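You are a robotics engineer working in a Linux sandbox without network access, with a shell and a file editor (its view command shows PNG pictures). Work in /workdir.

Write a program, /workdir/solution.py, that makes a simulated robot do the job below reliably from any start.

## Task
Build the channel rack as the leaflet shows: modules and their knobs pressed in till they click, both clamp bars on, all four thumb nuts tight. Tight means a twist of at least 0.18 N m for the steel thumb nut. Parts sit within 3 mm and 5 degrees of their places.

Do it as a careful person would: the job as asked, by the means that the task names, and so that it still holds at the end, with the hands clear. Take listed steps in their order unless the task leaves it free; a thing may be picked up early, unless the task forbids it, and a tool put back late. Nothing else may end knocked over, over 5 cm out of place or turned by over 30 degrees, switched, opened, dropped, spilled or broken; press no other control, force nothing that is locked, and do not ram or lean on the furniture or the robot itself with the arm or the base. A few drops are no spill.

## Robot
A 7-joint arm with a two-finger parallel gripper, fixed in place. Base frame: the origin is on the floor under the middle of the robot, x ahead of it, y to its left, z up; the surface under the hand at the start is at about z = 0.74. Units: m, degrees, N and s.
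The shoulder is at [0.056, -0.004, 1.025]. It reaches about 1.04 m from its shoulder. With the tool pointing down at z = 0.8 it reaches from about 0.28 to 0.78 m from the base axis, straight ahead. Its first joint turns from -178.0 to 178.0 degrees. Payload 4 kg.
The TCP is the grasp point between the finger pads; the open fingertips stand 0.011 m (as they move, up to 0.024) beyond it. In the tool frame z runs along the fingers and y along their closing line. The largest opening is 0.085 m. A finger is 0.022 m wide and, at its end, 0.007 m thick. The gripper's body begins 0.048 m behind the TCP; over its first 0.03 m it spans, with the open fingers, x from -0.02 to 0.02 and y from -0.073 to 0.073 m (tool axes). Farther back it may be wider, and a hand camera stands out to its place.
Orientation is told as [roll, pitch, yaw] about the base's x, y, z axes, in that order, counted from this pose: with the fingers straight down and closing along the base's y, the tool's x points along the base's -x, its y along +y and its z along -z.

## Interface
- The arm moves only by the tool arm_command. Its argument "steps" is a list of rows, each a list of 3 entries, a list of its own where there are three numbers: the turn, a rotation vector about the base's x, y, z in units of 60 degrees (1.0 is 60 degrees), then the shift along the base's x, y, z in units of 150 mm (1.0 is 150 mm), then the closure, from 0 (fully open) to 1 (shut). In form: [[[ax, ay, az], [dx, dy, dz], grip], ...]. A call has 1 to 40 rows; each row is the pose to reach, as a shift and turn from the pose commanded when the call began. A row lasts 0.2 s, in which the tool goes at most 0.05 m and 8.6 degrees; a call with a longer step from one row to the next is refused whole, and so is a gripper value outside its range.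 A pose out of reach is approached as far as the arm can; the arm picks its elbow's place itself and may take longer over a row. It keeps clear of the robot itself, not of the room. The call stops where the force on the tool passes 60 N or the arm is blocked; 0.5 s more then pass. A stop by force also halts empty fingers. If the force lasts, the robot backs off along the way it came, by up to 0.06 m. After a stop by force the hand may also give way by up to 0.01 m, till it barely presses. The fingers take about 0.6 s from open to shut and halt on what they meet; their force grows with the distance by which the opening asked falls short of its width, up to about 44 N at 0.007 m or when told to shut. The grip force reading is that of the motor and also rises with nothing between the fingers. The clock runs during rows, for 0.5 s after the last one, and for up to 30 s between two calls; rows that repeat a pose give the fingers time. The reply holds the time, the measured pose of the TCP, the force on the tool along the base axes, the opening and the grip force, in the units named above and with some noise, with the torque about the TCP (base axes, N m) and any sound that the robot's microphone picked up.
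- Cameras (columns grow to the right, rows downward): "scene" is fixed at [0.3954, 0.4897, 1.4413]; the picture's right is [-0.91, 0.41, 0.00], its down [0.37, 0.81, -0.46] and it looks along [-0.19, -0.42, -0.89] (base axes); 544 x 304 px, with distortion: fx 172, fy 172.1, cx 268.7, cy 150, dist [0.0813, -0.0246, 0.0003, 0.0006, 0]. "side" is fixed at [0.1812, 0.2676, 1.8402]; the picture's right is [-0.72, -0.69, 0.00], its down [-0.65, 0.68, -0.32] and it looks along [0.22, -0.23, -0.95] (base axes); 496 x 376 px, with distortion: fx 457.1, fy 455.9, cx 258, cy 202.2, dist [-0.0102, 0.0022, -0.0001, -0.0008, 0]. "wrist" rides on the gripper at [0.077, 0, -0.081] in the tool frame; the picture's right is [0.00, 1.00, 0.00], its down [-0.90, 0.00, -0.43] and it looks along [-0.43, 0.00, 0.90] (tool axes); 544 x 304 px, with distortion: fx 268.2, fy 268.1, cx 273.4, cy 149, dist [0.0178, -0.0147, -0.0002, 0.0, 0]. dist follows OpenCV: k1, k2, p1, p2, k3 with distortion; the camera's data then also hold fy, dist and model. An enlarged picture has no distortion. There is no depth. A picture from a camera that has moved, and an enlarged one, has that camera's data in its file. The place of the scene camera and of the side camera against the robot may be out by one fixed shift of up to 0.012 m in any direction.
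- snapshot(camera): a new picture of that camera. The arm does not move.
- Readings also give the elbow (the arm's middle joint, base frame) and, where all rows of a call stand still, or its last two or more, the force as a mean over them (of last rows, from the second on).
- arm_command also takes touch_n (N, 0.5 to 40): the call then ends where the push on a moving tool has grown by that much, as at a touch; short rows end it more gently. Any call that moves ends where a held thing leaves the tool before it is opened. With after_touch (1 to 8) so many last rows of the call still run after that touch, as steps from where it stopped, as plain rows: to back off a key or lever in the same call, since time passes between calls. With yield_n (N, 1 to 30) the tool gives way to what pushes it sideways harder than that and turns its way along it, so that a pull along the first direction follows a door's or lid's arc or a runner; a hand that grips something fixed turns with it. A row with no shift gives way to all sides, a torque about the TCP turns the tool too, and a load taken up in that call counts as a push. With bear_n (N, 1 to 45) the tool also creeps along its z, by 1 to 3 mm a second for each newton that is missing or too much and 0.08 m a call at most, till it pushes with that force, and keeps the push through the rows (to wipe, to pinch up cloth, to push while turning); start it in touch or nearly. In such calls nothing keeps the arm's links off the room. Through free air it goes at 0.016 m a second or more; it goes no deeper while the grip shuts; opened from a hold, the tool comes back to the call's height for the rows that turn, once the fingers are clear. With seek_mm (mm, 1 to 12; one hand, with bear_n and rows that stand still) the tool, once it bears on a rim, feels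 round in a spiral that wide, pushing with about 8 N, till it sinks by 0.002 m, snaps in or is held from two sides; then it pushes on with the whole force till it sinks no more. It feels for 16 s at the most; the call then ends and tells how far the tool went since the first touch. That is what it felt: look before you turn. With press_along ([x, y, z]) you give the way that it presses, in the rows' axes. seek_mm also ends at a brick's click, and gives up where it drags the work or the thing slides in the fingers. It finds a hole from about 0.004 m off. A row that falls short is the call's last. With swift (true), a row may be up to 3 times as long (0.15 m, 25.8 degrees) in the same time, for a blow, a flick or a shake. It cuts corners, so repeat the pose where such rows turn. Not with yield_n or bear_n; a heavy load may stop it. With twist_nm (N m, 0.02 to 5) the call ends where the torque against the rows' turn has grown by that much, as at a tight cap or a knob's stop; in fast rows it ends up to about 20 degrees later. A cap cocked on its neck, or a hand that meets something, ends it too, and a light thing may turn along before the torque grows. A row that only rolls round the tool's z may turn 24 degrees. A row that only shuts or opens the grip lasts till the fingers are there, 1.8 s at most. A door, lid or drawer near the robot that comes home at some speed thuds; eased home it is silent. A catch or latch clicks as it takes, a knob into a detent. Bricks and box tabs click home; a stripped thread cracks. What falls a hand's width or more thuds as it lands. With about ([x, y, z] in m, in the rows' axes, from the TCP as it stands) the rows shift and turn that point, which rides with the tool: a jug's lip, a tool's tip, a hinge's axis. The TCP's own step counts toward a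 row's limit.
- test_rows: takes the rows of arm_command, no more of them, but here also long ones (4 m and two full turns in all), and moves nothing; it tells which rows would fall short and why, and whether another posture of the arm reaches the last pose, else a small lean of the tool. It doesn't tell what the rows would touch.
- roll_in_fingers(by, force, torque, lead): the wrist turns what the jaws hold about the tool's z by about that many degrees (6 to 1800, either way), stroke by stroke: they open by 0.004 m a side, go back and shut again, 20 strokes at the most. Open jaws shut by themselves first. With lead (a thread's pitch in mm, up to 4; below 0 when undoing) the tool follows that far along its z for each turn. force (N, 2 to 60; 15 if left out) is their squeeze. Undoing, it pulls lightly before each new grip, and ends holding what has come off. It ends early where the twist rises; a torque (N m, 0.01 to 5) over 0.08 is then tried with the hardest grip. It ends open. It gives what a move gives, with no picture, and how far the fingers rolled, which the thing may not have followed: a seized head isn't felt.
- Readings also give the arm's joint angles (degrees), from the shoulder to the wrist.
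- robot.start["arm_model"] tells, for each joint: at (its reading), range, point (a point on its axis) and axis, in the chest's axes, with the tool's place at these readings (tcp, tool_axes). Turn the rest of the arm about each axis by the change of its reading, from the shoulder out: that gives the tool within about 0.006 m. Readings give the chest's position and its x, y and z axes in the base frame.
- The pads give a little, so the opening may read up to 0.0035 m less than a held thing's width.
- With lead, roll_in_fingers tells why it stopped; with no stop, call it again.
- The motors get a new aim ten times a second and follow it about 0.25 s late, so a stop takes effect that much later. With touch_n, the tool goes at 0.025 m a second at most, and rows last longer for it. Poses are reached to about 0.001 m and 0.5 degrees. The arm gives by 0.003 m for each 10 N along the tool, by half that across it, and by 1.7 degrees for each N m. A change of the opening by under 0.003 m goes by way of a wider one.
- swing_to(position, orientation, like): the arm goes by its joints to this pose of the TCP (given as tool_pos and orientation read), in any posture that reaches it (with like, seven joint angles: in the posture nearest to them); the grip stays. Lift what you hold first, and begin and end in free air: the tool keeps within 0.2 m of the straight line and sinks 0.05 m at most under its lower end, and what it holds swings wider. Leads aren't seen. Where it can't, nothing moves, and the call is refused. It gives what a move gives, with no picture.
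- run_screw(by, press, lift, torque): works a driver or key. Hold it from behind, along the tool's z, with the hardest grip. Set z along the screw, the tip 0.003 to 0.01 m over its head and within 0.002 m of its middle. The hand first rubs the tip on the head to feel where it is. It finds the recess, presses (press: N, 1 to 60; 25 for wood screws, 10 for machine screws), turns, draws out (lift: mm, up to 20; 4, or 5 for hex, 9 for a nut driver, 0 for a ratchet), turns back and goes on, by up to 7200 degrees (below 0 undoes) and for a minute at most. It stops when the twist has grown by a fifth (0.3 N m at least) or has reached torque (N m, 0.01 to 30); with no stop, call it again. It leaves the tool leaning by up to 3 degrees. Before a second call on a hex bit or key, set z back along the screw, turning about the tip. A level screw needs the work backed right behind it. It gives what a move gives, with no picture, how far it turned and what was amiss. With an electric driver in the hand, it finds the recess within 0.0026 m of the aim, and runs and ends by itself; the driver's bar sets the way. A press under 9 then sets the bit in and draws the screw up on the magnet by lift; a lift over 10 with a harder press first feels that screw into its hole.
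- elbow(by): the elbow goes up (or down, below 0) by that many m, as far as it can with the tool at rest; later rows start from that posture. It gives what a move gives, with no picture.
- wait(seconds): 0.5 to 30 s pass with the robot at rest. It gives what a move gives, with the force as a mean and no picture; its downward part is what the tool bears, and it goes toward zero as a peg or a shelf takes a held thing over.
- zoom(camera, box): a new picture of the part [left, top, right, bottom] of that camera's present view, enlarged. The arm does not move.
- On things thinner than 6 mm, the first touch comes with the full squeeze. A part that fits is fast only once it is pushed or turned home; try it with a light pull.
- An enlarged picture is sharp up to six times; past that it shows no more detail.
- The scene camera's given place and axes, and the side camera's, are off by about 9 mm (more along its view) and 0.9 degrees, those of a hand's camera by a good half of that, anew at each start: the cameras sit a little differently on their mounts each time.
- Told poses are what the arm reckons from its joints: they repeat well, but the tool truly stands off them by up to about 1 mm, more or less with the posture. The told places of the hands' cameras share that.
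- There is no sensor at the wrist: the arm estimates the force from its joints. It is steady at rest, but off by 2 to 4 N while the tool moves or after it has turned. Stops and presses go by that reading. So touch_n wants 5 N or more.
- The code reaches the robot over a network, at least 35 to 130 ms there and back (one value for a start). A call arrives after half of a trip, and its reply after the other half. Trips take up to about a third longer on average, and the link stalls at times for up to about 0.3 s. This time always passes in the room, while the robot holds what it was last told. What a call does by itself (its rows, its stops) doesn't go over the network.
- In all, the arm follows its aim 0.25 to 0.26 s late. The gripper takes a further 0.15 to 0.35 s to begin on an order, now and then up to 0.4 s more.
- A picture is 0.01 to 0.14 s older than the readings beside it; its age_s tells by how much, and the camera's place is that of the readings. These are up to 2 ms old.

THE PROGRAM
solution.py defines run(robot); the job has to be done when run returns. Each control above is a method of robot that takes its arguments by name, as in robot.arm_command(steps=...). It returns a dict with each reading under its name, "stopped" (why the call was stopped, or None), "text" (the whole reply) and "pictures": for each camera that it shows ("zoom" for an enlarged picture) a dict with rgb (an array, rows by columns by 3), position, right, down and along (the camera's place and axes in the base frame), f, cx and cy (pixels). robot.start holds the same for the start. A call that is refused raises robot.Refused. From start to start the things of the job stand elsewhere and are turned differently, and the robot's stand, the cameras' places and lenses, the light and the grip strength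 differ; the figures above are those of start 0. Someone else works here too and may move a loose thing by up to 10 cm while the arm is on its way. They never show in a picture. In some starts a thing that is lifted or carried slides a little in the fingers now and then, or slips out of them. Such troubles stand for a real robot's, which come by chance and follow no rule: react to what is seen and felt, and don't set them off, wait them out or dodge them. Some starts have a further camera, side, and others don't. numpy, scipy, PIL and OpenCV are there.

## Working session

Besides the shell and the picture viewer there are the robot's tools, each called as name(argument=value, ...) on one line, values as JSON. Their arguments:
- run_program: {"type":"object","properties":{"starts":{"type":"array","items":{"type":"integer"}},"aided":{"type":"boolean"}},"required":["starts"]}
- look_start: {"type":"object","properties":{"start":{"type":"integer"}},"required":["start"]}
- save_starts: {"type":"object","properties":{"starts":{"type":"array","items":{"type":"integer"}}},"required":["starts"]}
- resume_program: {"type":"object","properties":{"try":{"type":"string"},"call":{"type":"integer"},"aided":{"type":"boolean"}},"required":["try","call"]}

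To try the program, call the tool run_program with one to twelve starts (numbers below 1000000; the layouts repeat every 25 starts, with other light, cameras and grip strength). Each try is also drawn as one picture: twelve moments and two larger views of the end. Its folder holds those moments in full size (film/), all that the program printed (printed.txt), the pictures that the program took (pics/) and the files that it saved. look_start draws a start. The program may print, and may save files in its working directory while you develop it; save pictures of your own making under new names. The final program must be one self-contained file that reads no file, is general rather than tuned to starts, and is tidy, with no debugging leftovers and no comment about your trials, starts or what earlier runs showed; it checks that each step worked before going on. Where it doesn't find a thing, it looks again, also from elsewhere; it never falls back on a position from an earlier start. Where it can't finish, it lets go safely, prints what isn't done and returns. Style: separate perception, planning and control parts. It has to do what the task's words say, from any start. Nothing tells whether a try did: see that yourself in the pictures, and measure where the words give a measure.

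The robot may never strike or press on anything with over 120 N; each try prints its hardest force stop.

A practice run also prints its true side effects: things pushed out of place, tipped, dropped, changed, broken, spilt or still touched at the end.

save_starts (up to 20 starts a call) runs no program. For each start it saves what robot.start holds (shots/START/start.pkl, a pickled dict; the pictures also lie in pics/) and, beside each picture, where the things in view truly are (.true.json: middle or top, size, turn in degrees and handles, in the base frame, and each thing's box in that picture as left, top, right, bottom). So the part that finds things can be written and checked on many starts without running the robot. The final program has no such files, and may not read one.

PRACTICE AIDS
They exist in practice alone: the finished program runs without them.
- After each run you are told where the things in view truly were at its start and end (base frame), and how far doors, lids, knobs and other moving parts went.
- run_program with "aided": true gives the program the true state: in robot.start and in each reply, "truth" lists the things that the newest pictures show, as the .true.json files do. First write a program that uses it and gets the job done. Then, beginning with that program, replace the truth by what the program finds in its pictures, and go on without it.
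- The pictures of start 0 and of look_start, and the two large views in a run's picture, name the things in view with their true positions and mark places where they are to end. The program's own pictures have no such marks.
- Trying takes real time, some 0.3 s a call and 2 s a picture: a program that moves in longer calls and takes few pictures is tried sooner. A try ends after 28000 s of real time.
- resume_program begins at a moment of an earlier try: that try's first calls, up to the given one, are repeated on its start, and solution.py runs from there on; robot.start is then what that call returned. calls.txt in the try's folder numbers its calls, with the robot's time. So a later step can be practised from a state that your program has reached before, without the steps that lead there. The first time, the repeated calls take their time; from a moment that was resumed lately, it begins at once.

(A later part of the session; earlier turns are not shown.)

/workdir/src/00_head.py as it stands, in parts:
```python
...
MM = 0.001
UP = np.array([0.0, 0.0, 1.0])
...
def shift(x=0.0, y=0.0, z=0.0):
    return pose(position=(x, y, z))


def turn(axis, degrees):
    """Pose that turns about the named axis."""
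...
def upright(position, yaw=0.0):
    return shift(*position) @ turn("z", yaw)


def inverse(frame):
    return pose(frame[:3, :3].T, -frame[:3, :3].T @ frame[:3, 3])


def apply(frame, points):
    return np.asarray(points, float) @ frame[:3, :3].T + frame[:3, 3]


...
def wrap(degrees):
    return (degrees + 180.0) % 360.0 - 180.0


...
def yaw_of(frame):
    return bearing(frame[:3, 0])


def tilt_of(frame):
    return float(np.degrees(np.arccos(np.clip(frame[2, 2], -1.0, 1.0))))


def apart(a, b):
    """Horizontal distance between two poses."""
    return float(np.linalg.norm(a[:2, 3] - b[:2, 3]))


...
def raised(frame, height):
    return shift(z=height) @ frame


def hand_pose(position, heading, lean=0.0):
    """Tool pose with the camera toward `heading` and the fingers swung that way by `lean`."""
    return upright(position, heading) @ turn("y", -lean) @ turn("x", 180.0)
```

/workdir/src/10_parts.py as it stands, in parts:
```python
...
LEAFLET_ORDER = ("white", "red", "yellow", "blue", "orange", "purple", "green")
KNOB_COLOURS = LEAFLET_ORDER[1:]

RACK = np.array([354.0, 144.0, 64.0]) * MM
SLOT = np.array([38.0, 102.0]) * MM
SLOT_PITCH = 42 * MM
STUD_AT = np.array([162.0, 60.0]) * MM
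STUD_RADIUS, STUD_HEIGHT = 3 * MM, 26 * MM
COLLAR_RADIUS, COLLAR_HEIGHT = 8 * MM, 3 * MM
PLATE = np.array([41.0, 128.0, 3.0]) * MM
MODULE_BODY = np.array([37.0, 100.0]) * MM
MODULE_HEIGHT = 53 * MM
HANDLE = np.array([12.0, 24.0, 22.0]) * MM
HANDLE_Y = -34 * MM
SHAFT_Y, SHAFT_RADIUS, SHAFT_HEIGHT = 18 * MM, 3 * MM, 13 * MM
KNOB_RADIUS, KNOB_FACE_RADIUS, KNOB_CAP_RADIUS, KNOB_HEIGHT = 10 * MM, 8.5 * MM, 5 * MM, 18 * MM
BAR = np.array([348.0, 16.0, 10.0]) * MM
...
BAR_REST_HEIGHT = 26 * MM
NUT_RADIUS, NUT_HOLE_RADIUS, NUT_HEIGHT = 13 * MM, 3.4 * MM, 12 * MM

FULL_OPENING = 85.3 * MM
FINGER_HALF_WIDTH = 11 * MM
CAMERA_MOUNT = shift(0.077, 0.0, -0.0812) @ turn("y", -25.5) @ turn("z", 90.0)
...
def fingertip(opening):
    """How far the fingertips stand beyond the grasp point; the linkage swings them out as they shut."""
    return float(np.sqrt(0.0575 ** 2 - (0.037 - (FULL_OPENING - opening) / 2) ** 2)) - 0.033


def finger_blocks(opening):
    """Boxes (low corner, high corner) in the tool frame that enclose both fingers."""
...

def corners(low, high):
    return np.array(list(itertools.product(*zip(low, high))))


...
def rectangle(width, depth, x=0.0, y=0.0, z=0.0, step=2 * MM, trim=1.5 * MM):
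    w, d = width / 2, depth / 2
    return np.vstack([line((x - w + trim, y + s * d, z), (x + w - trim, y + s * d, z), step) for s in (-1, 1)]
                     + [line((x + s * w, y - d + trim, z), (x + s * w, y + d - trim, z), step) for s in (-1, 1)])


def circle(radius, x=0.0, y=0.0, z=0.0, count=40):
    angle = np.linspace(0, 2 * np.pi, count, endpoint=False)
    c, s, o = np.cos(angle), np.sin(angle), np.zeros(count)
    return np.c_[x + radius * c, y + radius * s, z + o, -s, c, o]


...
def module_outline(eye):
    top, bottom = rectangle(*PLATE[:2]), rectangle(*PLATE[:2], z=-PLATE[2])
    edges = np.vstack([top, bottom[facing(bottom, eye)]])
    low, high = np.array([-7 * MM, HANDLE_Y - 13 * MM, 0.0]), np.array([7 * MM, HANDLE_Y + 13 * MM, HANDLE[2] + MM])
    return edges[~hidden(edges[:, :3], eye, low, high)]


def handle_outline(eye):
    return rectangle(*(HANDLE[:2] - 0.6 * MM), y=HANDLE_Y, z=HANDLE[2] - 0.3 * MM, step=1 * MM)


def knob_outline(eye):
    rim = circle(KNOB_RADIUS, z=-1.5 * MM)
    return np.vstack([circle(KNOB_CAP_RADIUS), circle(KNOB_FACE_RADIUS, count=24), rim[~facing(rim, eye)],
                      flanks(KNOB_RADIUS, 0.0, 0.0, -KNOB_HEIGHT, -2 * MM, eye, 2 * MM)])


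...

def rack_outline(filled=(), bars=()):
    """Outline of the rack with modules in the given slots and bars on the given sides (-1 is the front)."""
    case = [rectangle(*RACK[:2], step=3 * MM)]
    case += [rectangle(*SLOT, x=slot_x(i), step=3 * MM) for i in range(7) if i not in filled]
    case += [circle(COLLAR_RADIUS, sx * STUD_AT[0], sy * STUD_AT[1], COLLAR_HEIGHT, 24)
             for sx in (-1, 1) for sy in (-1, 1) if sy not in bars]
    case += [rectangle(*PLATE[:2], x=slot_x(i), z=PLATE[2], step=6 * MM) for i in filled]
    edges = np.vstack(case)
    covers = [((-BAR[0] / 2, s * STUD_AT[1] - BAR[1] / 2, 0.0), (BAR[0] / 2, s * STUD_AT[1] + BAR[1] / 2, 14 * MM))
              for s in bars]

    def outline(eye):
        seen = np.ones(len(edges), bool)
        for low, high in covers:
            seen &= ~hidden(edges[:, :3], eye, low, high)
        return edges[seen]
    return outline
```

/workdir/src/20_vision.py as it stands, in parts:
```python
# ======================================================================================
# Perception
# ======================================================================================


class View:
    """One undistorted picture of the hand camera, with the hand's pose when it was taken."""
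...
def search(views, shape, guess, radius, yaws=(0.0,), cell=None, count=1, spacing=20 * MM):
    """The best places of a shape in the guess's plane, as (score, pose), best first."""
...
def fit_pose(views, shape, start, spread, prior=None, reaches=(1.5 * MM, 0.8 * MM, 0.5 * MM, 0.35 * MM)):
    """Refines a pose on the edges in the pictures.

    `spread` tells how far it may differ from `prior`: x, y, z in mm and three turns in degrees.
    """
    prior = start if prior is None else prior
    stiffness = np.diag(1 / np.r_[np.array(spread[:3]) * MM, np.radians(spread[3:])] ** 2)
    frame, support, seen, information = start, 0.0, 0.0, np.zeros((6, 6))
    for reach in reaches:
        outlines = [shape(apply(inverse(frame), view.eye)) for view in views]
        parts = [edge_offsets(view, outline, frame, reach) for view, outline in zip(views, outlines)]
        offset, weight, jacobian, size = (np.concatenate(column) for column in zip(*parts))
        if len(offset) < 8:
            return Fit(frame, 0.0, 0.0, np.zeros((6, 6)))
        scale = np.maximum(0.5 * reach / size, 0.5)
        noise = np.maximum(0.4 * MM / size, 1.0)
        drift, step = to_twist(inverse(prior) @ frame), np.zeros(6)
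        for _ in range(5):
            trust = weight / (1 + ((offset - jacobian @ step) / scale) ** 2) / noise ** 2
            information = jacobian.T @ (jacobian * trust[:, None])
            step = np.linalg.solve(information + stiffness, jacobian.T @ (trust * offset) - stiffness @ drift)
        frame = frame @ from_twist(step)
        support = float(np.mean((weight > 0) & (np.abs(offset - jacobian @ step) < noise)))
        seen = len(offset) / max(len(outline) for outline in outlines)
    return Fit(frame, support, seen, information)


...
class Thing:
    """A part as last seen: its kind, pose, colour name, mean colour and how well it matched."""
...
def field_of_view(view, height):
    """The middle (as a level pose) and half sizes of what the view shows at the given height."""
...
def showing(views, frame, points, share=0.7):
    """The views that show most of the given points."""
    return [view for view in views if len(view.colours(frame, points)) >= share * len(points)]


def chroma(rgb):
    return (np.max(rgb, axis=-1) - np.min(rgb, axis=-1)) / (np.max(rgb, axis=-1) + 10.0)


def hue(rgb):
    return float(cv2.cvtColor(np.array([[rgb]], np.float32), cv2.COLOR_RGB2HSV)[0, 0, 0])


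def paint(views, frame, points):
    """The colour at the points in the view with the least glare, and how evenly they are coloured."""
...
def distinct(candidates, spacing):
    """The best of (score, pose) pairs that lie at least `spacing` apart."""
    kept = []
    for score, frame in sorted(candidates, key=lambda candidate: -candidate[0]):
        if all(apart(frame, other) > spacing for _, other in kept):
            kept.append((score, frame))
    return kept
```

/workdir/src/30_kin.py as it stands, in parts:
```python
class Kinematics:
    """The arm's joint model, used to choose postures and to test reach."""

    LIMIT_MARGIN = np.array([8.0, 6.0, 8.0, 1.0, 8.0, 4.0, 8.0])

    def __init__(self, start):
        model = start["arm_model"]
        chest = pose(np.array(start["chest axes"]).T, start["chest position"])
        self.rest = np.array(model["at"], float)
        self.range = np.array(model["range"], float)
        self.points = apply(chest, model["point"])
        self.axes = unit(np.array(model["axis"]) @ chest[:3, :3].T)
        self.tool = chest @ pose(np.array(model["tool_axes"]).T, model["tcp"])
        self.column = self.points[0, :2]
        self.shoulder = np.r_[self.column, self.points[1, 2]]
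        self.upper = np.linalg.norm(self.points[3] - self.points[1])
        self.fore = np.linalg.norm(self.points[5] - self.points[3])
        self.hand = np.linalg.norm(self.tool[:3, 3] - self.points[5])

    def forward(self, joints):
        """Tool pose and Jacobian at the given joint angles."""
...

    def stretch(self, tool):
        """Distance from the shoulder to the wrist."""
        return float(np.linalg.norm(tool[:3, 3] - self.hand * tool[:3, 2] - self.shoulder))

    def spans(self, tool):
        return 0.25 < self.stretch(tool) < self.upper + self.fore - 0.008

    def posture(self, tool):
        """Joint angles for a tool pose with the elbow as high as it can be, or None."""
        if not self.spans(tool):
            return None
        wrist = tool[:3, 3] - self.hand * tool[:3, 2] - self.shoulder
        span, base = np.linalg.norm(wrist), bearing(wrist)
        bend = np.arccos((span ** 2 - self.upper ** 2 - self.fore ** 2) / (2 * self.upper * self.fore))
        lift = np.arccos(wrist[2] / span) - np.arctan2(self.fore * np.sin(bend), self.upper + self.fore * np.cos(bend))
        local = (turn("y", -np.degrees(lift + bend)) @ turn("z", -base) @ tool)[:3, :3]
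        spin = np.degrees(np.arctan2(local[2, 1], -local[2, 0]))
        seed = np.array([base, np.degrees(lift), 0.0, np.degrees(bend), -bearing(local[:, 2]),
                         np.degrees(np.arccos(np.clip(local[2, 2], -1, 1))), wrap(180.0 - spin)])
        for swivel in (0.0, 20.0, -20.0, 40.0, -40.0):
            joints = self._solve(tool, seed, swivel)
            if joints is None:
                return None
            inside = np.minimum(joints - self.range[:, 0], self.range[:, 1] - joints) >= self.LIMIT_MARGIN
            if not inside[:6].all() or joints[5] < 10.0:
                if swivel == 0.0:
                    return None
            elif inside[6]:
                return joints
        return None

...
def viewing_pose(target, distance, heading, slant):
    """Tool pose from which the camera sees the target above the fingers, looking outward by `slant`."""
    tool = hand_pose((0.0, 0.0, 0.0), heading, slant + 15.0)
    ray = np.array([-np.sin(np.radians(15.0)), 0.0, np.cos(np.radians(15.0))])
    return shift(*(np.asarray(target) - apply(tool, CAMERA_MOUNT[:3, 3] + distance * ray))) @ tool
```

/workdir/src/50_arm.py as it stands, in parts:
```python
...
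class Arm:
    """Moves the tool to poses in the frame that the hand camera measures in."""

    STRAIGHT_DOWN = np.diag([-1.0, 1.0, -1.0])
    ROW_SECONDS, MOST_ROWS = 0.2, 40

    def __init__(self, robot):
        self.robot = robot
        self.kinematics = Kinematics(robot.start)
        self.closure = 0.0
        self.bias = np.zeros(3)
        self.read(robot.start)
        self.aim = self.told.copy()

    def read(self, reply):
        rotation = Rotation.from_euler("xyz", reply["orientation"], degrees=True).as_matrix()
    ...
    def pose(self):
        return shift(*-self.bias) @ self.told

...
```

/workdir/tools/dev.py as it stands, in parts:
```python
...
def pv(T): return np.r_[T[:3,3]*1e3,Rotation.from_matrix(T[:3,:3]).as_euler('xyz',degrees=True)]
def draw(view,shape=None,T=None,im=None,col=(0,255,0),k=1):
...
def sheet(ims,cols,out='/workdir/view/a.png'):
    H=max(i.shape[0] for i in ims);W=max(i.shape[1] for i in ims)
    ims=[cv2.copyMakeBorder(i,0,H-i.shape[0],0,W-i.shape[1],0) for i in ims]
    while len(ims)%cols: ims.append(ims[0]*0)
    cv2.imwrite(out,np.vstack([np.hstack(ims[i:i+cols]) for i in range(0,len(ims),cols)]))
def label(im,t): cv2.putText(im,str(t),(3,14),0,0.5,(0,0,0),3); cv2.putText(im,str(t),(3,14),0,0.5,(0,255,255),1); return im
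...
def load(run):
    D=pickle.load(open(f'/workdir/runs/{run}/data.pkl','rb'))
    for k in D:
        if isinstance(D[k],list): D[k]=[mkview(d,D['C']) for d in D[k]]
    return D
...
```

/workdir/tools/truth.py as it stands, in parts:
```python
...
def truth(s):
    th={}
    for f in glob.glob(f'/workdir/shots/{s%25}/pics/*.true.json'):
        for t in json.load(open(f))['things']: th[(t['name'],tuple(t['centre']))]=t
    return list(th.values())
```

```bash
cd /workdir && python3 - <<'E'
s=open('src/10_parts.py').read()
s=s.replace('''NUT_RADIUS, NUT_HOLE_RADIUS, NUT_HEIGHT = 13 * MM, 3.4 * MM, 12 * MM
''','''NUT_RADIUS, NUT_HOLE_RADIUS, NUT_HEIGHT = 13 * MM, 3.4 * MM, 12 * MM
TRAY, TRAY_WALL, TRAY_FLOOR = np.array([235.0, 335.0, 12.0]) * MM, 2.5 * MM, 4 * MM
LEAFLET, LEAFLET_SLOPE = np.array([424.0, 305.0]) * MM, 60.0
''')
s=s.replace('RACK = np.array([354.0, 144.0, 64.0]) * MM','RACK = np.array([354.0, 144.0, 63.0]) * MM').replace('STUD_RADIUS, STUD_HEIGHT = 3 * MM, 26 * MM','STUD_RADIUS, STUD_HEIGHT = 3 * MM, 27 * MM')
s=s.replace('''def corners(low, high):''','''def hand_blocks(opening):
    """Boxes for the whole hand: fingers, palm, camera and wrist."""
    body = [((-0.038, -0.048, -0.170), (0.038, 0.048, -0.075)), ((0.035, -0.065, -0.135), (0.110, 0.065, -0.060)),
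            ((-0.055, -0.055, -0.360), (0.055, 0.055, -0.170))]
    return np.concatenate([finger_blocks(opening), body])


def centred(size, x=0.0, y=0.0, top=0.0):
    """A box of the given size whose top face has its middle at the given place."""
    return (x - size[0] / 2, y - size[1] / 2, top - size[2]), (x + size[0] / 2, y + size[1] / 2, top)


BLOCKS = {
    "module": np.array([centred(PLATE), centred((*MODULE_BODY, MODULE_HEIGHT)), centred(HANDLE, 0, HANDLE_Y, HANDLE[2]),
                        centred((2 * SHAFT_RADIUS, 2 * SHAFT_RADIUS, SHAFT_HEIGHT), 0, SHAFT_Y, SHAFT_HEIGHT)]),
    "knob": np.array([centred((2 * KNOB_RADIUS, 2 * KNOB_RADIUS, KNOB_HEIGHT))]),
    "nut": np.array([centred((2 * NUT_RADIUS, 2 * NUT_RADIUS, NUT_HEIGHT))]),
    "bar": np.array([centred(BAR)]),
}
HEIGHT = {"module": MODULE_HEIGHT, "knob": KNOB_HEIGHT, "nut": NUT_HEIGHT, "bar": BAR[2]}


def corners(low, high):''')
s=s.replace('''def knob_outline(eye):''','''def whole_module_outline(eye):
    return np.vstack([module_outline(eye), handle_outline(eye)])


def knob_face_outline(eye):
    return np.vstack([circle(KNOB_CAP_RADIUS), circle(9.4 * MM)])


def nut_face_outline(eye):
    return np.vstack([circle(NUT_HOLE_RADIUS), circle(12.7 * MM)])


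def knob_outline(eye):''')
s=s.replace('''def rack_outline(''','''def tray_outline(eye):
    return np.vstack([rectangle(*(TRAY[:2] - inset), step=4 * MM, trim=12 * MM) for inset in (0.0, 2 * TRAY_WALL)])


def leaflet_outline(eye):
    return rectangle(*LEAFLET, y=LEAFLET[1] / 2, step=4 * MM)


def rack_outline(''')
open('src/10_parts.py','w').write(s)
E
cat >> src/20_vision.py <<'E'


def ring(radius, count=20):
    return circle(radius, count=count)[:, :3]


PAINT_SPOTS = {
    "module": MM * np.array([(x, y, 0) for x in (-17, 17) for y in range(-60, 11, 10)]
                            + [(x, y, 0) for x in (-17, -8, 0, 8, 17) for y in (60, -12, -59)]),
    "knob": ring(7.2 * MM),
    "nut": np.vstack([ring(6 * MM), ring(10 * MM)]),
    "bar": MM * np.array([(x, y, 0) for x in range(-150, 151, 20) for y in (-4, 4)]),
}


def check_module(views, score, frame):
    """The module at a candidate place, with its way round read from the handle, or None."""
    views = showing(views, frame, PAINT_SPOTS["module"], 0.6)
    rgb, even = paint(views, frame, PAINT_SPOTS["module"])
    if even < 0.75:
        return None
    frame = fit_pose(views, plate_outline, frame, (10, 10, 1, 1, 1, 5), reaches=(3 * MM, 2 * MM, MM)).pose
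    ways = [frame, frame @ turn("z", 180.0)]
    handles = [max(search([view], handle_outline, way, 2.5 * MM, cell=0.8 * MM)[0][0] for view in views)
               for way in ways]
    fit = fit_pose(views, whole_module_outline, ways[int(np.argmax(handles))], (10, 10, 0.5, 0.5, 0.5, 5),
                   reaches=(1.5 * MM, MM, 0.6 * MM))
    if max(handles) < 0.35 or abs(handles[0] - handles[1]) < 0.15 or fit.support < 0.6:
        return None
    return Thing("module", fit.pose, rgb, (score + even + fit.support + max(handles)) / 4)


def check_round(kind, views, score, frame):
    """The knob or nut at a candidate place, or None."""
    views = showing(views, frame, PAINT_SPOTS[kind], 0.8)
    if not views:
        return None
    fit = fit_pose(views, knob_outline if kind == "knob" else nut_outline, frame, (5, 5, 1, 0.01, 0.01, 0.01),
                   reaches=(2 * MM, MM, 0.6 * MM))
    rgb, even = paint(views, fit.pose, PAINT_SPOTS[kind])
    if kind == "knob":
        plausible = score > 0.62 and fit.support > 0.55 and chroma(rgb) > 0.12
    else:
        plausible = score > 0.75 and fit.support > 0.4 and chroma(rgb) < 0.24
    return Thing(kind, fit.pose, rgb, (score + even + fit.support) / 3) if plausible and even > 0.7 else None


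def find_things(kind, views, table):
    """The upright modules, knobs or nuts that the views show, best first."""
    shape, yaws, cell = {"module": (plate_outline, np.arange(0.0, 180.0, 4.0), 2 * MM),
                         "knob": (knob_face_outline, (0.0,), MM), "nut": (nut_face_outline, (0.0,), MM)}[kind]
    candidates = []
    for view in views:
        middle, radius = field_of_view(view, table + TRAY_FLOOR / 2 + HEIGHT[kind])
        candidates += search([view], shape, middle, radius, yaws, cell, count=8, spacing=15 * cell)
    things = [check_module(views, score, frame) if kind == "module" else check_round(kind, views, score, frame)
              for score, frame in distinct([c for c in candidates if c[0] > 0.5], 6 * cell)]
    kept = []
    for thing in sorted(filter(None, things), key=lambda thing: -thing.quality):
        if all(apart(thing.pose, other.pose) > 17 * cell for other in kept):
            kept.append(thing)
    return kept


def find_bars(views, near, radius, yaws):
    """The bars that lie level near the given pose."""
    bars = []
    for score, frame in search(views, bar_outline, near, radius, yaws, 1.5 * MM, count=2, spacing=18 * MM):
        fit = fit_pose(views, bar_outline, frame, (10, 10, 3, 0.01, 0.5, 5), reaches=(2 * MM, MM, 0.7 * MM))
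        rgb, _ = paint(views, fit.pose, PAINT_SPOTS["bar"])
        if score > 0.66 and fit.support > 0.75 and chroma(rgb) < 0.24:
            bars.append(Thing("bar", fit.pose, rgb, score))
    return bars


def find_trays(views, rack):
    middle = rack @ shift(z=TRAY[2] - RACK[2])
    found = search(views, tray_outline, middle, (0.45, 0.15), np.arange(-24.0, 24.1), 1.5 * MM, count=2, spacing=0.25)
    fits = [fit_pose(views, tray_outline, frame, (10, 10, 1, 0.01, 0.01, 5), reaches=(1.5 * MM, MM))
            for score, frame in found if score > 0.4]
    return [fit.pose for fit in fits if fit.support > 0.65]


def find_leaflet(view, rack):
    """The pose of the leaflet's foot, or None."""
    guesses = [rack @ upright((0.0, y, -RACK[2]), yaw) @ turn("x", LEAFLET_SLOPE)
               for y in np.arange(0.09, 0.26, 0.012) for yaw in np.arange(-12.0, 12.1, 3.0)]
    _, frame = max((search([view], leaflet_outline, guess, (0.13, 6 * MM), cell=3 * MM)[0] for guess in guesses),
                   key=lambda found: found[0])
    fit = fit_pose([view], leaflet_outline, frame, (30, 3, 30, 1, 8, 1), reaches=(8 * MM, 5 * MM, 3 * MM, 2 * MM, MM))
    return fit.pose if fit.support > 0.7 else None


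HUES = {"red": 5.0, "orange": 23.0, "yellow": 48.0, "green": 122.0, "blue": 221.0, "purple": 276.0}


def colour_cost(rgb, name):
    if name == "white":
        return 400.0 * max(chroma(rgb) - 0.15, 0.0) + 0.5 * max(120.0 - np.max(rgb), 0.0)
    return abs(wrap(hue(rgb) - HUES[name])) + 400.0 * max(0.24 - chroma(rgb), 0.0)


def name_colours(things, names):
    """Gives each name to at most one of the things, and returns those that got one."""
    if not things:
        return []
    costs = np.array([[min(colour_cost(thing.rgb, name), 60.0) ** 2 + 400.0 * (1.0 - thing.quality) for name in names]
                      for thing in things])
    named = []
    for row, column in zip(*linear_sum_assignment(costs)):
        if colour_cost(things[row].rgb, names[column]) < 60.0:
            things[row].colour = names[column]
            named.append(things[row])
    return named


E
cat > /tmp/b.py <<'E'
exec(open('/workdir/tools/dev.py').read())
runs=sorted(os.path.basename(os.path.dirname(p)) for p in glob.glob('/workdir/runs/01[01]*/data.pkl'))
for r in runs[int(sys.argv[1])::2]:
    D=load(r); R=D['R']; V=D['survey']; s=int(r.split('start')[1]); tr=truth(s); table=R[2,3]-RACK[2]; t0=time.time()
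    o=[r]
    for kind,names in(('module',LEAFLET_ORDER),('knob',KNOB_COLOURS)):
        th=find_things(kind,V,table); n=len(th); th=name_colours(th,names); e=[]
        for t in th:
            tt=[x for x in tr if x['name'].startswith(t.colour) and x['name'].endswith(kind)][0]
            e.append((np.linalg.norm(t.pose[:2,3]-tt['centre'][:2])*1e3,(t.pose[2,3]-tt['foot_top_z'][1]+(kind=='module')*.022)*1e3,wrap(yaw_of(t.pose)-tt['yaw'])*(kind=='module')))
        o+=[kind,n,len(th),np.abs(e).max(0).round(1)]
    nuts=find_things('nut',V,table)
    o+=['nuts r',[round(float(np.linalg.norm(t.pose[:2,3]-(.06,0))),2) for t in nuts],'bars',len(find_bars(V,R@shift(0,-.16,BAR_REST_HEIGHT-RACK[2]),.12,np.arange(-14,14.1,.5))),'trays',len(find_trays(V,R))]
    L=find_leaflet(D['leaf'][0],R); o+=[None if L is None else pv(inverse(R)@L).round(0),round(time.time()-t0)]
    print(*o)
E
(OMP_NUM_THREADS=1 python3 /tmp/b.py 0 & OMP_NUM_THREADS=1 python3 /tmp/b.py 1; wait)
```

```text
010_start1 module 6 6 [1.1 3.3 0.5] knob 6 6 [0.9 1.9 0. ] nuts r [0.67, 0.56, 0.49, 0.56] bars 2 trays 2 [ 47. 176. -63.  60.   0.   9.] 12
011_start15 module 7 7 [1.2 3.9 0.2] knob 6 6 [0.7 1.  0. ] nuts r [0.71, 0.59, 0.5, 0.49] bars 2 trays 2 [  7. 180. -62.  60.   0.   4.] 16
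011_start20 module 7 7 [1.8 3.5 0.5] knob 6 6 [0.7 2.6 0. ] nuts r [0.74, 0.82, 0.62, 0.5] bars 2 trays 1 [-85. 103. -64.  60.   0.   6.] 15
011_start3 module 7 7 [0.7 2.5 0.5] knob 6 6 [1.1 1.3 0. ] nuts r [0.68, 0.51, 0.61, 0.6] bars 2 trays 1 [ 31. 186. -62.  60.   0.  -4.] 14
011_start43 module 7 7 [1.5 5.4 0.1] knob 6 6 [1.5 2.3 0. ] nuts r [0.59, 0.67, 0.62, 0.68] bars 2 trays 2 [  8. 186. -62.  60.   0.   3.] 13
011_start8 module 7 7 [2.3 2.7 0.4] knob 6 6 [2.  0.9 0. ] nuts r [0.61, 0.69, 0.57, 0.39] bars 2 trays 1 [ 90. 156. -64.  60.  -0.  -2.] 14
010_start0 module 7 7 [1.7 4.5 0.4] knob 6 6 [2.1 1.2 0. ] nuts r [0.59, 0.71, 0.52, 0.34] bars 2 trays 2 [ -6. 189. -62.  60.   0.  -2.] 12
010_start11 module 6 5 [516.1   4.    0.5] knob 6 6 [0.5 1.  0. ] nuts r [0.55, 0.74, 0.77, 0.58] bars 2 trays 2 [-40. 148. -63.  60.   0.   5.] 12
011_start2 module 7 7 [1.8 4.4 0.6] knob 6 6 [1.9 2.4 0. ] nuts r [0.75, 0.72, 0.78, 0.65] bars 2 trays 1 [ 35. 151. -65.  60.   0.   3.] 15
011_start23 module 7 7 [0.9 2.1 1. ] knob 6 6 [0.7 1.6 0. ] nuts r [0.78, 0.71, 0.68, 0.6] bars 2 trays 1 [ -9. 184. -62.  60.   0.   1.] 13
011_start36 module 7 7 [2.1 3.8 0.4] knob 5 5 [1.8 3.1 0. ] nuts r [0.74, 0.58, 0.55, 0.77] bars 1 trays 1 [-40. 150. -63.  60.   0.   5.] 13
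011_start7 module 7 7 [2.2 3.3 0.5] knob 6 6 [2.5 2.  0. ] nuts r [0.85, 0.72, 0.82, 0.66] bars 2 trays 2 [ 55. 176. -64.  60.  -0.  -3.] 13
011_start9 module 7 7 [1.2 4.3 0.1] knob 6 6 [0.6 2.  0. ] nuts r [0.82, 0.61, 0.71, 0.56] bars 2 trays 2 [ -7. 171. -62.  60.  -0.  -2.] 13
```

```bash
cd /workdir && cat runs/011_start36/log.txt runs/011_start36/printed.txt | tail -14; cat > /tmp/a.py <<'E'
exec(open('/workdir/tools/dev.py').read())
D=load('011_start36'); R=D['R']; V=D['survey']
for s,T in search(V,bar_outline,R@shift(0,-.16,-.063+.026),(.12,.12),np.arange(-14,14.1,.5),cell=.0015,count=3,spacing=.018):
    f=fit_pose(V,bar_outline,T,(10,10,3,.01,.5,5),reaches=(.002,.001,.0007)); print('bar',round(s,2),pv(f.pose),round(f.support,2),paint(V,f.pose,PAINT_SPOTS['bar']))
print([(t['centre'],t['yaw']) for t in truth(36) if 'bar' in t['name'] or 'rack' in t['name']])
ims=[]
for i,v in enumerate(V):
    im=draw(v,rack_outline(),R)
    for t in truth(36):
        if 'knob' in t['name']: im=draw(v,knob_face_outline,upright([*t['centre'][:2],t['foot_top_z'][1]]),im)
    ims.append(label(im,i))
sheet(ims[8:],3)
E
python3 /tmp/a.py
```

```text
find -20 [(0.49, array([ 514.16, -112.15,  804.  ,    0.  ,    0.  ,  -96.  ])), (0.32, array([525.52,  14.07, 804.  ,   0.  ,   0.  , -96.  ]))]
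cal 0.7 [ 514.49 -108.91  808.83   -0.18   -0.52  -95.17] 0.9 1.0 [ 0.61  0.02 -0.18]
cal 0.53 [ 517.03 -106.46  809.52    0.06   -0.47  -95.09] 0.96 0.68 [ 0.65 -0.11 -0.09]
cal 0.58 [ 513.75 -106.88  807.49   -0.05   -0.64  -95.07] 0.94 0.76 [ 0.73 -0.22  0.03]
cal 0.52 [ 515.69 -102.86  807.88    0.34   -0.1   -95.06] 0.98 0.62 [ 0.15 -0.18  0.06]
cal 0.58 [ 515.15 -105.01  807.6     0.24    0.05  -95.3 ] 0.92 0.74 [ 0.32  0.15 -0.08]
cal 0.62 [ 512.97 -104.7   808.55   -0.35   -0.38  -95.3 ] 0.94 0.77 [ 0.85 -0.25 -0.11]
cal 0.61 [ 512.07 -108.16  808.62   -0.27   -0.11  -95.04] 0.94 0.73 [ 0.72 -0.19 -0.51]
cal 0.66 [ 510.49 -105.98  806.93   -0.2     0.2   -94.95] 0.89 0.84 [ 0.94 -0.36 -0.24]
C [  1.26   0.09   6.07   0.93 -11.63   9.27] [ 514.1  -105.61  802.54    0.      0.    -95.79] 0.7379864465843503
real 83.52514910697937
bar 0.87 [ 334.03 -108.48  763.18   -0.     -0.44  -91.27] 0.72 (array([194.9 , 202.66, 197.85], dtype=float32), 1.0)
bar 0.86 [ 384.02 -109.5   763.54    0.     -0.43  -91.35] 0.76 (array([186.54, 194.3 , 186.04], dtype=float32), 1.0)
bar 0.64 [ 333.57 -120.89  754.32   -0.     -0.15  -91.22] 0.82 (array([194.22, 202.36, 197.62], dtype=float32), 1.0)
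[([0.514, -0.104, 0.785], -96.0), ([0.334, -0.107, 0.761], -91.0), ([0.384, -0.108, 0.761], -91.0)]
```

View /workdir/view/a.png

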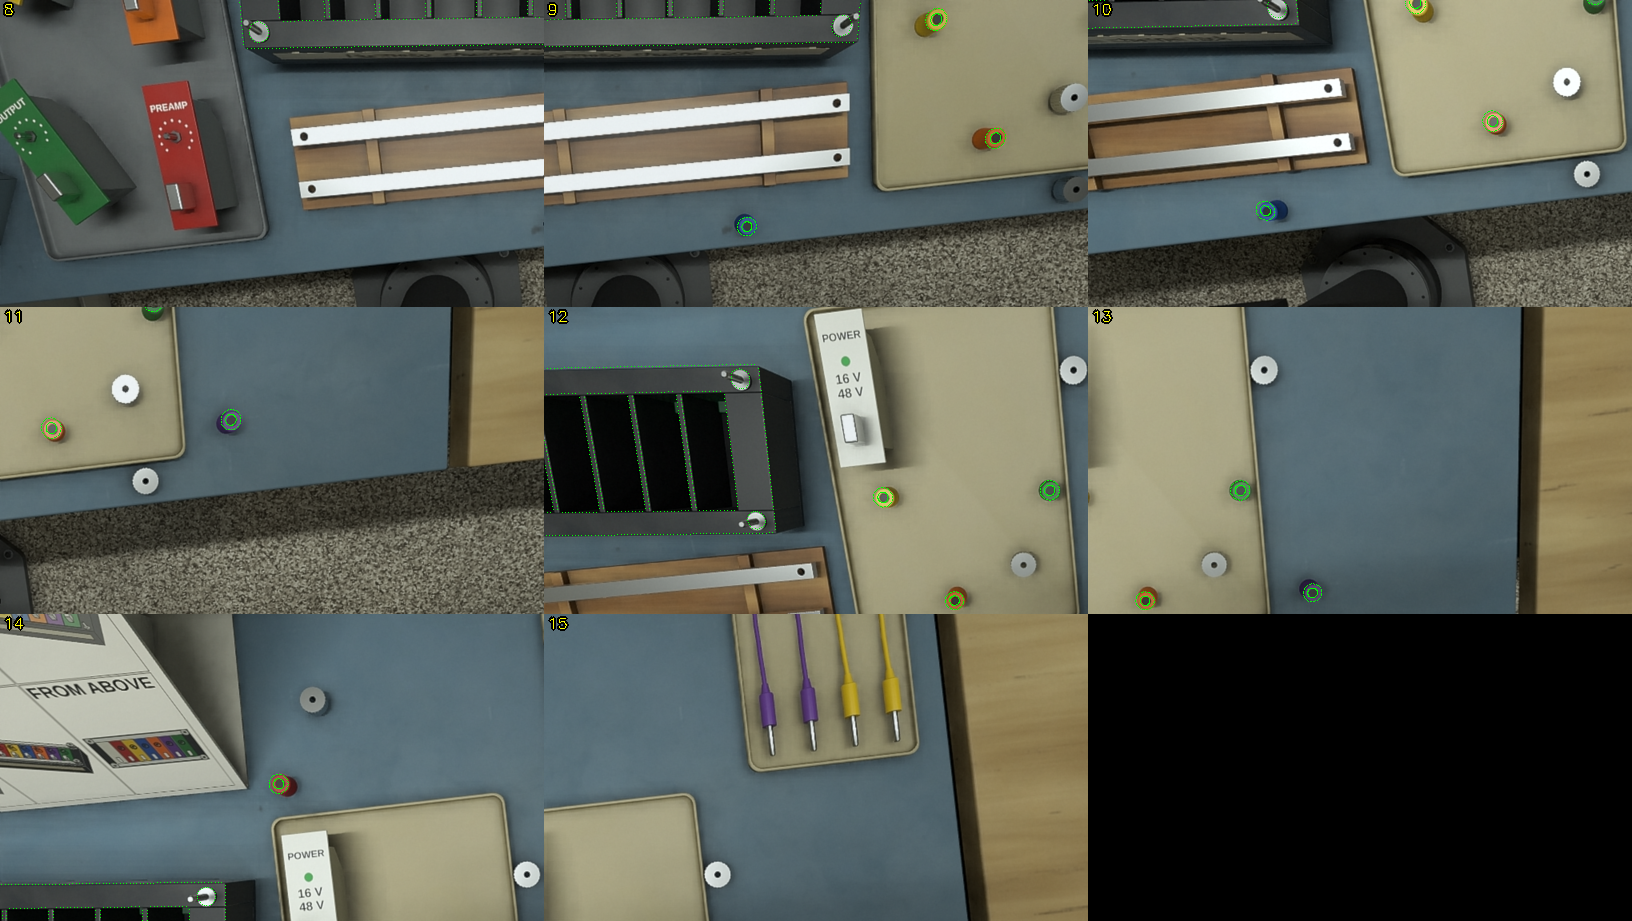

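```bash
cd /workdir && python3 - <<'E'
s=open('src/20_vision.py').read()
s=s.replace('''        support = float(np.mean((weight > 0) & (np.abs(offset - jacobian @ step) < noise)))''','''        support = float(np.mean((weight > 0) & (np.abs(offset - jacobian @ step) < np.maximum(noise, reach / size))))''')
s=s.replace('''                   reaches=(1.5 * MM, MM, 0.6 * MM))
    if max(handles)''','''                   reaches=(1.5 * MM, MM))
    if max(handles)''').replace('''                   reaches=(2 * MM, MM, 0.6 * MM))
    rgb, even''','''                   reaches=(2 * MM, MM, MM))
    rgb, even''').replace('reaches=(2 * MM, MM, 0.7 * MM))','reaches=(2 * MM, 1.5 * MM, 1.2 * MM))').replace('score > 0.66 and fit.support > 0.75','score > 0.7 and fit.support > 0.7')
open('src/20_vision.py','w').write(s)
s=open('src/30_kin.py').read()
s='''# ======================================================================================
# Planning
# ======================================================================================


'''+s
open('src/30_kin.py','w').write(s)
E
cat > src/40_plan.py <<'E'
def top_points(blocks, step=5 * MM):
    """Points that cover the top faces of the boxes."""
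    faces = []
    for low, high in blocks:
        xs, ys = (np.linspace(low[k], high[k], int(np.ceil((high[k] - low[k]) / step)) + 1) for k in (0, 1))
        faces.append(np.stack(np.meshgrid(xs, ys, [high[2]]), axis=-1).reshape(-1, 3))
    return np.vstack(faces)


class Scene:
    """What is known of the table: the rack, the furniture round it, and the loose and the fitted parts."""

    SHAPES = {"module": top_points(BLOCKS["module"][[0, 2, 3]]), "bar": top_points(BLOCKS["bar"]),
              "knob": np.vstack([ring(KNOB_RADIUS), ring(5 * MM, 6)]),
              "nut": np.vstack([ring(NUT_RADIUS, 24), ring(7 * MM, 8)])}
    CASE = top_points([centred(RACK)] + [centred((6 * MM, 6 * MM, 0), x, y, STUD_HEIGHT)
                                         for x, y in corners(-STUD_AT, STUD_AT)], 7 * MM)
    BOARD = top_points([centred((*LEAFLET, 0), y=LEAFLET[1] / 2)], 12 * MM)
    RIM = rectangle(*(TRAY[:2] - TRAY_WALL), step=3 * MM, trim=0.0)[:, :3]

    def __init__(self, rack):
        self.rack = rack
        self.leaflet = None
        self.trays, self.loose, self.fitted = [], [], []

    @property
    def table(self):
        return self.rack[2, 3] - RACK[2]

    @property
    def back(self):
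        """The bearing from the rack's front to its back."""
        return yaw_of(self.rack) + 90.0

    def obstacles(self, without=None):
        foot = self.leaflet
        if foot is None:
            foot = self.rack @ shift(0.0, 0.11, -RACK[2]) @ turn("x", LEAFLET_SLOPE)
        prop = foot @ shift(y=LEAFLET[1]) @ turn("x", -2 * LEAFLET_SLOPE)
        clouds = [apply(self.rack, self.CASE), apply(foot, self.BOARD), apply(prop, self.BOARD)]
        clouds += [apply(tray, self.RIM) for tray in self.trays]
        clouds += [apply(thing.pose, self.SHAPES[thing.kind]) for thing in self.loose + self.fitted
                   if thing is not without]
        return np.vstack(clouds)


def clearance(frame, blocks, points, enough=0.05):
    """The least distance from the boxes, held at `frame`, to the points; below 0 where they overlap."""
    local = apply(inverse(frame), points)
    least = enough
    for low, high in blocks:
        gaps = np.maximum(low - local, local - high)
        gaps = gaps[gaps.max(axis=1) < least]
        if len(gaps):
            least = min(least, (np.linalg.norm(np.maximum(gaps, 0), axis=1) + np.minimum(gaps.max(axis=1), 0)).min())
    return float(least)


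def nearby(points, position, radius):
    return points[np.abs(points[:, :2] - position[:2]).max(axis=1) < radius]


def eased(seconds):
    """Shares of the way, one for each row, that start and end gently."""
    count = max(1, int(np.ceil(seconds * np.pi / 2 / ROW_SECONDS)))
    return (1 - np.cos(np.pi * np.arange(1, count + 1) / count)) / 2


def straight(start, goal, speed, spin):
    """Rows along the straight line between two poses."""
    way = goal[:3, 3] - start[:3, 3]
    rotation = Rotation.from_matrix(goal[:3, :3] @ start[:3, :3].T).as_rotvec()
    seconds = max(np.linalg.norm(way) / speed, np.degrees(np.linalg.norm(rotation)) / spin)
    return [pose(Rotation.from_rotvec(rotation * share).as_matrix() @ start[:3, :3], start[:3, 3] + way * share)
            for share in eased(seconds)]


@dataclass
class Load:
    """A part in the fingers and its pose in the tool frame."""
    thing: Thing
    seat: np.ndarray


@dataclass
class Grip:
    """A planned grasp: tool pose, width of the part there, and the opening on the way down."""
    tool: np.ndarray
    width: float
    opening: float
    final: bool


class Planner:
    """Chooses views, grasps and routes that the arm can reach and that clear the scene."""

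    SPEED, SPIN = 0.22, 40.0
    HOVER = 70 * MM

    def __init__(self, kinematics, scene):
        self.kinematics, self.scene = kinematics, scene

    def arc(self, start, goal, wrist_angle, pace):
        """Rows that swing the tool round the arm's column without winding the last joint past its stop."""
        def polar(tool):
            azimuth = self.kinematics.azimuth(tool[:3, 3])
            radius = np.linalg.norm(tool[:2, 3] - self.kinematics.column)
            return np.array([azimuth, radius, tool[2, 3], wrap(yaw_of(tool) - azimuth)])

        first, last = polar(start), polar(goal)
        first[3] = wrist_angle + wrap(first[3] - wrist_angle)
        leans = [(turn("z", -yaw_of(tool)) @ tool)[:3, :3] for tool in (start, goal)]
        lean = Rotation.from_matrix(leans[1] @ leans[0].T).as_rotvec()
        way = last - first
        length = np.linalg.norm([np.radians(way[0]) * max(first[1], last[1]), way[1], way[2]])
        angle = np.hypot(way[0] + way[3], np.degrees(np.linalg.norm(lean)))
        rows = []
        for share in eased(max(length / self.SPEED, angle / self.SPIN) / pace):
            azimuth, radius, height, twist = first + share * way
            rows.append(upright((*self.kinematics.column, height), azimuth) @ upright((radius, 0.0, 0.0), twist)
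                        @ pose(Rotation.from_rotvec(lean * share).as_matrix() @ leans[0]))
        return rows

    def route(self, start, wrist_angle, goal, opening, load=None):
        """The lowest rows that go up, across and down to the goal clear of everything, or None."""
        points = self.scene.obstacles(load and load.thing)
        blocks, pace = hand_blocks(opening), 0.7 if load else 1.0

        def room(tool):
            near = nearby(points, tool[:3, 3], 0.35)
            gap = clearance(tool, blocks, near)
            return min(gap, clearance(tool @ load.seat, BLOCKS[load.thing.kind], near)) if load else gap

        floor = min(room(start), room(goal), 10 * MM) - 2 * MM
        low, high = sorted((start[2, 3], goal[2, 3]))
        for height in [low] + list(high + np.array([0.0, 0.02, 0.04, 0.07, 0.1, 0.14, 0.2, 0.28])):
            ends = [raised(tool, max(height - tool[2, 3], 0.0)) for tool in (start, goal)]
            across = [self.kinematics.drawn_in(tool) for tool in self.arc(*ends, wrist_angle, pace)]
            if not all(room(tool) > 20 * MM for tool in across[::2] + across[-1:]):
                continue
            ends = [self.kinematics.drawn_in(tool) for tool in ends]
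            up, down = (straight(a, b, self.SPEED * pace, self.SPIN) for a, b in ((start, ends[0]), (ends[1], goal)))
            if all(room(tool) > floor for tool in up + down):
                return up + across + down
        return None

    def usable(self, tool, opening, margin=20 * MM):
        return (self.kinematics.spans(tool) and clearance(tool, hand_blocks(opening), self.scene.obstacles()) > margin
                and self.kinematics.posture(tool) is not None)

    def view(self, target, distance, headings, slants, opening):
        """The first of the given viewing poses that the arm can take, or None."""
        poses = (viewing_pose(target, distance, heading, slant) for slant in slants for heading in headings)
        return next((tool for tool in poses if self.usable(tool, opening)), None)

    def grasps(self, thing):
        """Every way to take the part, as (cost, grip). A final grip is one that it can be fitted with."""
        if thing.kind == "module":
            frame = thing.pose @ shift(0.0, HANDLE_Y, 3 * MM)
            ways = [(0.0, frame, heading, HANDLE[0] if heading % 180 else HANDLE[1], heading == 90)
                    for heading in (90, -90, 0, 180)]
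        elif thing.kind == "bar":
            ways = [(0.0, thing.pose @ shift(x, 0.0, 1.5 * MM - BAR[2]), heading, BAR[1], True)
                    for x in (-SLOT_PITCH / 2, SLOT_PITCH / 2) for heading in (0, 180)]
        else:
            depth, width = (13 * MM, 2 * KNOB_RADIUS) if thing.kind == "knob" else (9.5 * MM, 2 * NUT_RADIUS)
            frame = upright(thing.pose[:3, 3] - depth * UP, self.kinematics.azimuth(thing.pose[:3, 3]))
            ways = [(abs(heading) / 60 + abs(x) / MM, frame @ turn("z", heading) @ shift(x=x), heading, width, True)
                    for heading in range(-150, 151, 10) for x in (0.0, -3 * MM, 3 * MM)]
            ways = [(cost, spot, 0, width, final) for cost, spot, _, width, final in ways]
        for cost, frame, heading, width, final in ways:
            for lean in (0, *range(-45, 0, 5), *range(5, 46, 5)):
                corner = np.clip(lean / 20, -1, 1) * 6 * MM
                lift = (FINGER_HALF_WIDTH - abs(corner)) * abs(np.sin(np.radians(lean)))
                tool = frame @ hand_pose((0.0, 0.0, lift), heading, lean) @ shift(corner, 0.0, -fingertip(width))
                fits = final and (lean == 0 or thing.kind == "bar")
                yield cost + abs(lean) / 3 + (0.0 if fits else 20.0), Grip(tool, width, width + 14 * MM, fits)

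    def grasp(self, thing):
        """The best reachable grip that leaves room round the hand, or None."""
        points = nearby(self.scene.obstacles(thing), thing.pose[:3, 3], 0.35)
        best, least = None, np.inf
        for cost, grip in sorted(self.grasps(thing), key=lambda option: option[0]):
            if cost >= least:
                break
            stops = [raised(grip.tool, height) for height in (0.0, self.HOVER / 2, self.HOVER)]
            if not all(self.kinematics.spans(tool) for tool in stops):
                continue
            fingers, body = np.split(hand_blocks(grip.opening), [8])
            room = min(min(clearance(tool, fingers, points, 6 * MM), clearance(tool, body, points, 12 * MM) - 6 * MM)
                       for tool in stops)
            cost += 2.0 * (6.0 - room / MM)
            if room > 1.0 * MM and cost < least and self.kinematics.posture(grip.tool) is not None:
                best, least = grip, cost
        return best


E
python3 - <<'E'
import re
s=open('/workdir/src/30_kin.py').read()
s=s.replace('''        return 0.25 < self.stretch(tool) < self.upper + self.fore - 0.008
''','''        wrist = tool[:3, 3] - self.hand * tool[:3, 2] - self.shoulder
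        return np.linalg.norm(wrist[:2]) > 0.2 and self.nearest < np.linalg.norm(wrist) < self.farthest

    def drawn_in(self, tool):
        """The pose, shifted level toward or away from the shoulder as far as the arm's span asks."""
        wrist = tool[:3, 3] - self.hand * tool[:3, 2] - self.shoulder
        low, high = (np.sqrt(max(span ** 2 - wrist[2] ** 2, 0.2 ** 2)) for span in (self.nearest, self.farthest))
        radius = np.linalg.norm(wrist[:2])
        return shift(*wrist[:2] * (np.clip(radius, low, high) / radius - 1.0)) @ tool
''')
s=s.replace('''        self.hand = np.linalg.norm(self.tool[:3, 3] - self.points[5])
''','''        self.hand = np.linalg.norm(self.tool[:3, 3] - self.points[5])
        self.nearest, self.farthest = 0.25, self.upper + self.fore - 0.012
''')
s=s[:s.index('    def stretch(')]+s[s.index('    def spans('):]
s=s.replace('class Kinematics:','ROW_SECONDS = 0.2\n\n\nclass Kinematics:').replace('======\n\n\nROW_SECONDS','======\n\nROW_SECONDS')
open('/workdir/src/30_kin.py','w').write(s)
E
cat > /tmp/b2.py <<'E'
exec(open('/workdir/tools/dev.py').read())
K=Kinematics(pickle.load(open('shots/0/start.pkl','rb'))); print(K.upper,K.fore,K.hand,K.range)
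for s in range(25):
    tr=truth(s); K=Kinematics(pickle.load(open(f'shots/{s}/start.pkl','rb')))
    r=[t for t in tr if 'rack' in t['name']][0]; sc=Scene(upright([*r['centre'][:2],.803],r['yaw'])); seen=[]
    sc.leaflet=sc.rack@shift(0,.18,-.063)@turn('x',60)
    for t in tr:
        kind=t['name'].split()[-1]
        if kind in HEIGHT and not any(k==kind and np.linalg.norm(np.array(c)-t['centre'])<.005 for k,c in seen):
            seen.append((kind,t['centre']))
            sc.loose.append(Thing(kind,upright([*t['centre'][:2],t['foot_top_z'][1]-(kind=='module')*.022],t['yaw']),None,1,t['name'].split()[0]))
    P=Planner(K,sc); o=[]; t0=time.time()
    for th in list(sc.loose):
        if th.kind=='bar': continue
        g=P.grasp(th); rr=np.linalg.norm(th.pose[:2,3]-K.column)
        if g is None: o.append(f'{th} NONE r{rr:.2f}')
        elif not g.final: o.append(f'{th} r{rr:.2f} lean{tilt_of(g.tool@turn("x",180)):.0f} w{g.width*1e3:.0f}')
        if th.kind=='module': sc.loose.remove(th)
    for th in sc.loose:
        if th.kind=='bar':
            g=P.grasp(th); rr=np.linalg.norm(th.pose[:2,3]-K.column)
            if g is None: o.append(f'bar NONE r{rr:.2f}')
            elif tilt_of(g.tool@turn("x",180))>1: o.append(f'bar r{rr:.2f} lean{tilt_of(g.tool@turn("x",180)):.0f}')
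    print(s,len(seen),round(time.time()-t0,1),'; '.join(o))
E
python3 /tmp/b2.py
```

```text
0.4207782952666888 0.3144312396399772 0.3095003231016602 [[-175.  175.]
 [-126.  126.]
 [-175.  175.]
 [   2.  145.]
 [-175.  175.]
 [-117.  117.]
 [-175.  175.]]
0 15 0.5 
1 15 0.5 white module r0.71 lean10 w12; yellow module r0.71 lean10 w12; purple module r0.79 lean15 w12; red knob r0.88 lean30 w20
2 15 0.4 red knob r0.74 lean5 w20; orange knob r0.81 lean20 w20
3 15 0.7 red knob r0.81 lean20 w20; orange knob r0.77 lean15 w20
4 15 0.7 white module r0.78 lean30 w12
5 15 1.3 white module r0.72 lean10 w12; purple module r0.69 lean5 w12; red knob r0.78 lean15 w20; green knob r0.61 lean10 w20
6 15 0.5 bar r0.23 lean5; bar r0.28 lean5
7 15 0.5 purple module r0.76 lean20 w12; blue knob r0.73 lean5 w20; orange knob r0.72 lean5 w20
8 15 0.4 purple module r0.75 lean20 w12; purple knob r0.24 lean5 w20
9 15 0.7 blue knob r0.80 lean15 w20; green knob r0.88 lean30 w20
10 15 0.5 blue knob r0.78 lean15 w20; orange knob r0.76 lean10 w20; purple knob r0.82 lean20 w20
11 15 0.6 
12 15 0.6 purple module r0.69 lean5 w12; blue knob r0.81 lean20 w20; orange knob r0.74 lean5 w20; purple knob r0.78 lean15 w20; green knob r0.73 lean5 w20
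13 15 0.5 purple knob r0.23 lean5 w20; green knob r0.73 lean5 w20
14 15 0.4 white module r0.69 lean5 w12; red knob r0.83 lean25 w20; blue knob r0.86 lean30 w20; purple knob r0.73 lean5 w20; green knob r0.73 lean5 w20
15 15 0.6 blue knob r0.80 lean20 w20
16 15 0.4 
17 15 0.9 white module r0.72 lean10 w24; orange knob r0.83 lean25 w20; green knob r0.77 lean15 w20
18 15 0.6 white module r0.82 lean35 w24; orange module r0.76 lean15 w24; blue knob r0.77 lean15 w20
19 15 0.5 yellow module r0.82 lean30 w12; blue module r0.73 lean10 w24; purple module r0.74 lean5 w24
20 15 0.4 orange knob r0.81 lean20 w20; purple knob r0.74 lean10 w20
21 15 0.6 red knob r0.78 lean15 w20
22 15 0.4 yellow knob r0.76 lean10 w20
23 15 0.6 white module r0.73 lean10 w24; yellow knob r0.83 lean25 w20; orange knob r0.89 lean35 w20; green knob r0.88 lean30 w20
24 15 0.4 purple module r0.76 lean10 w24; blue knob r0.74 lean10 w20
```

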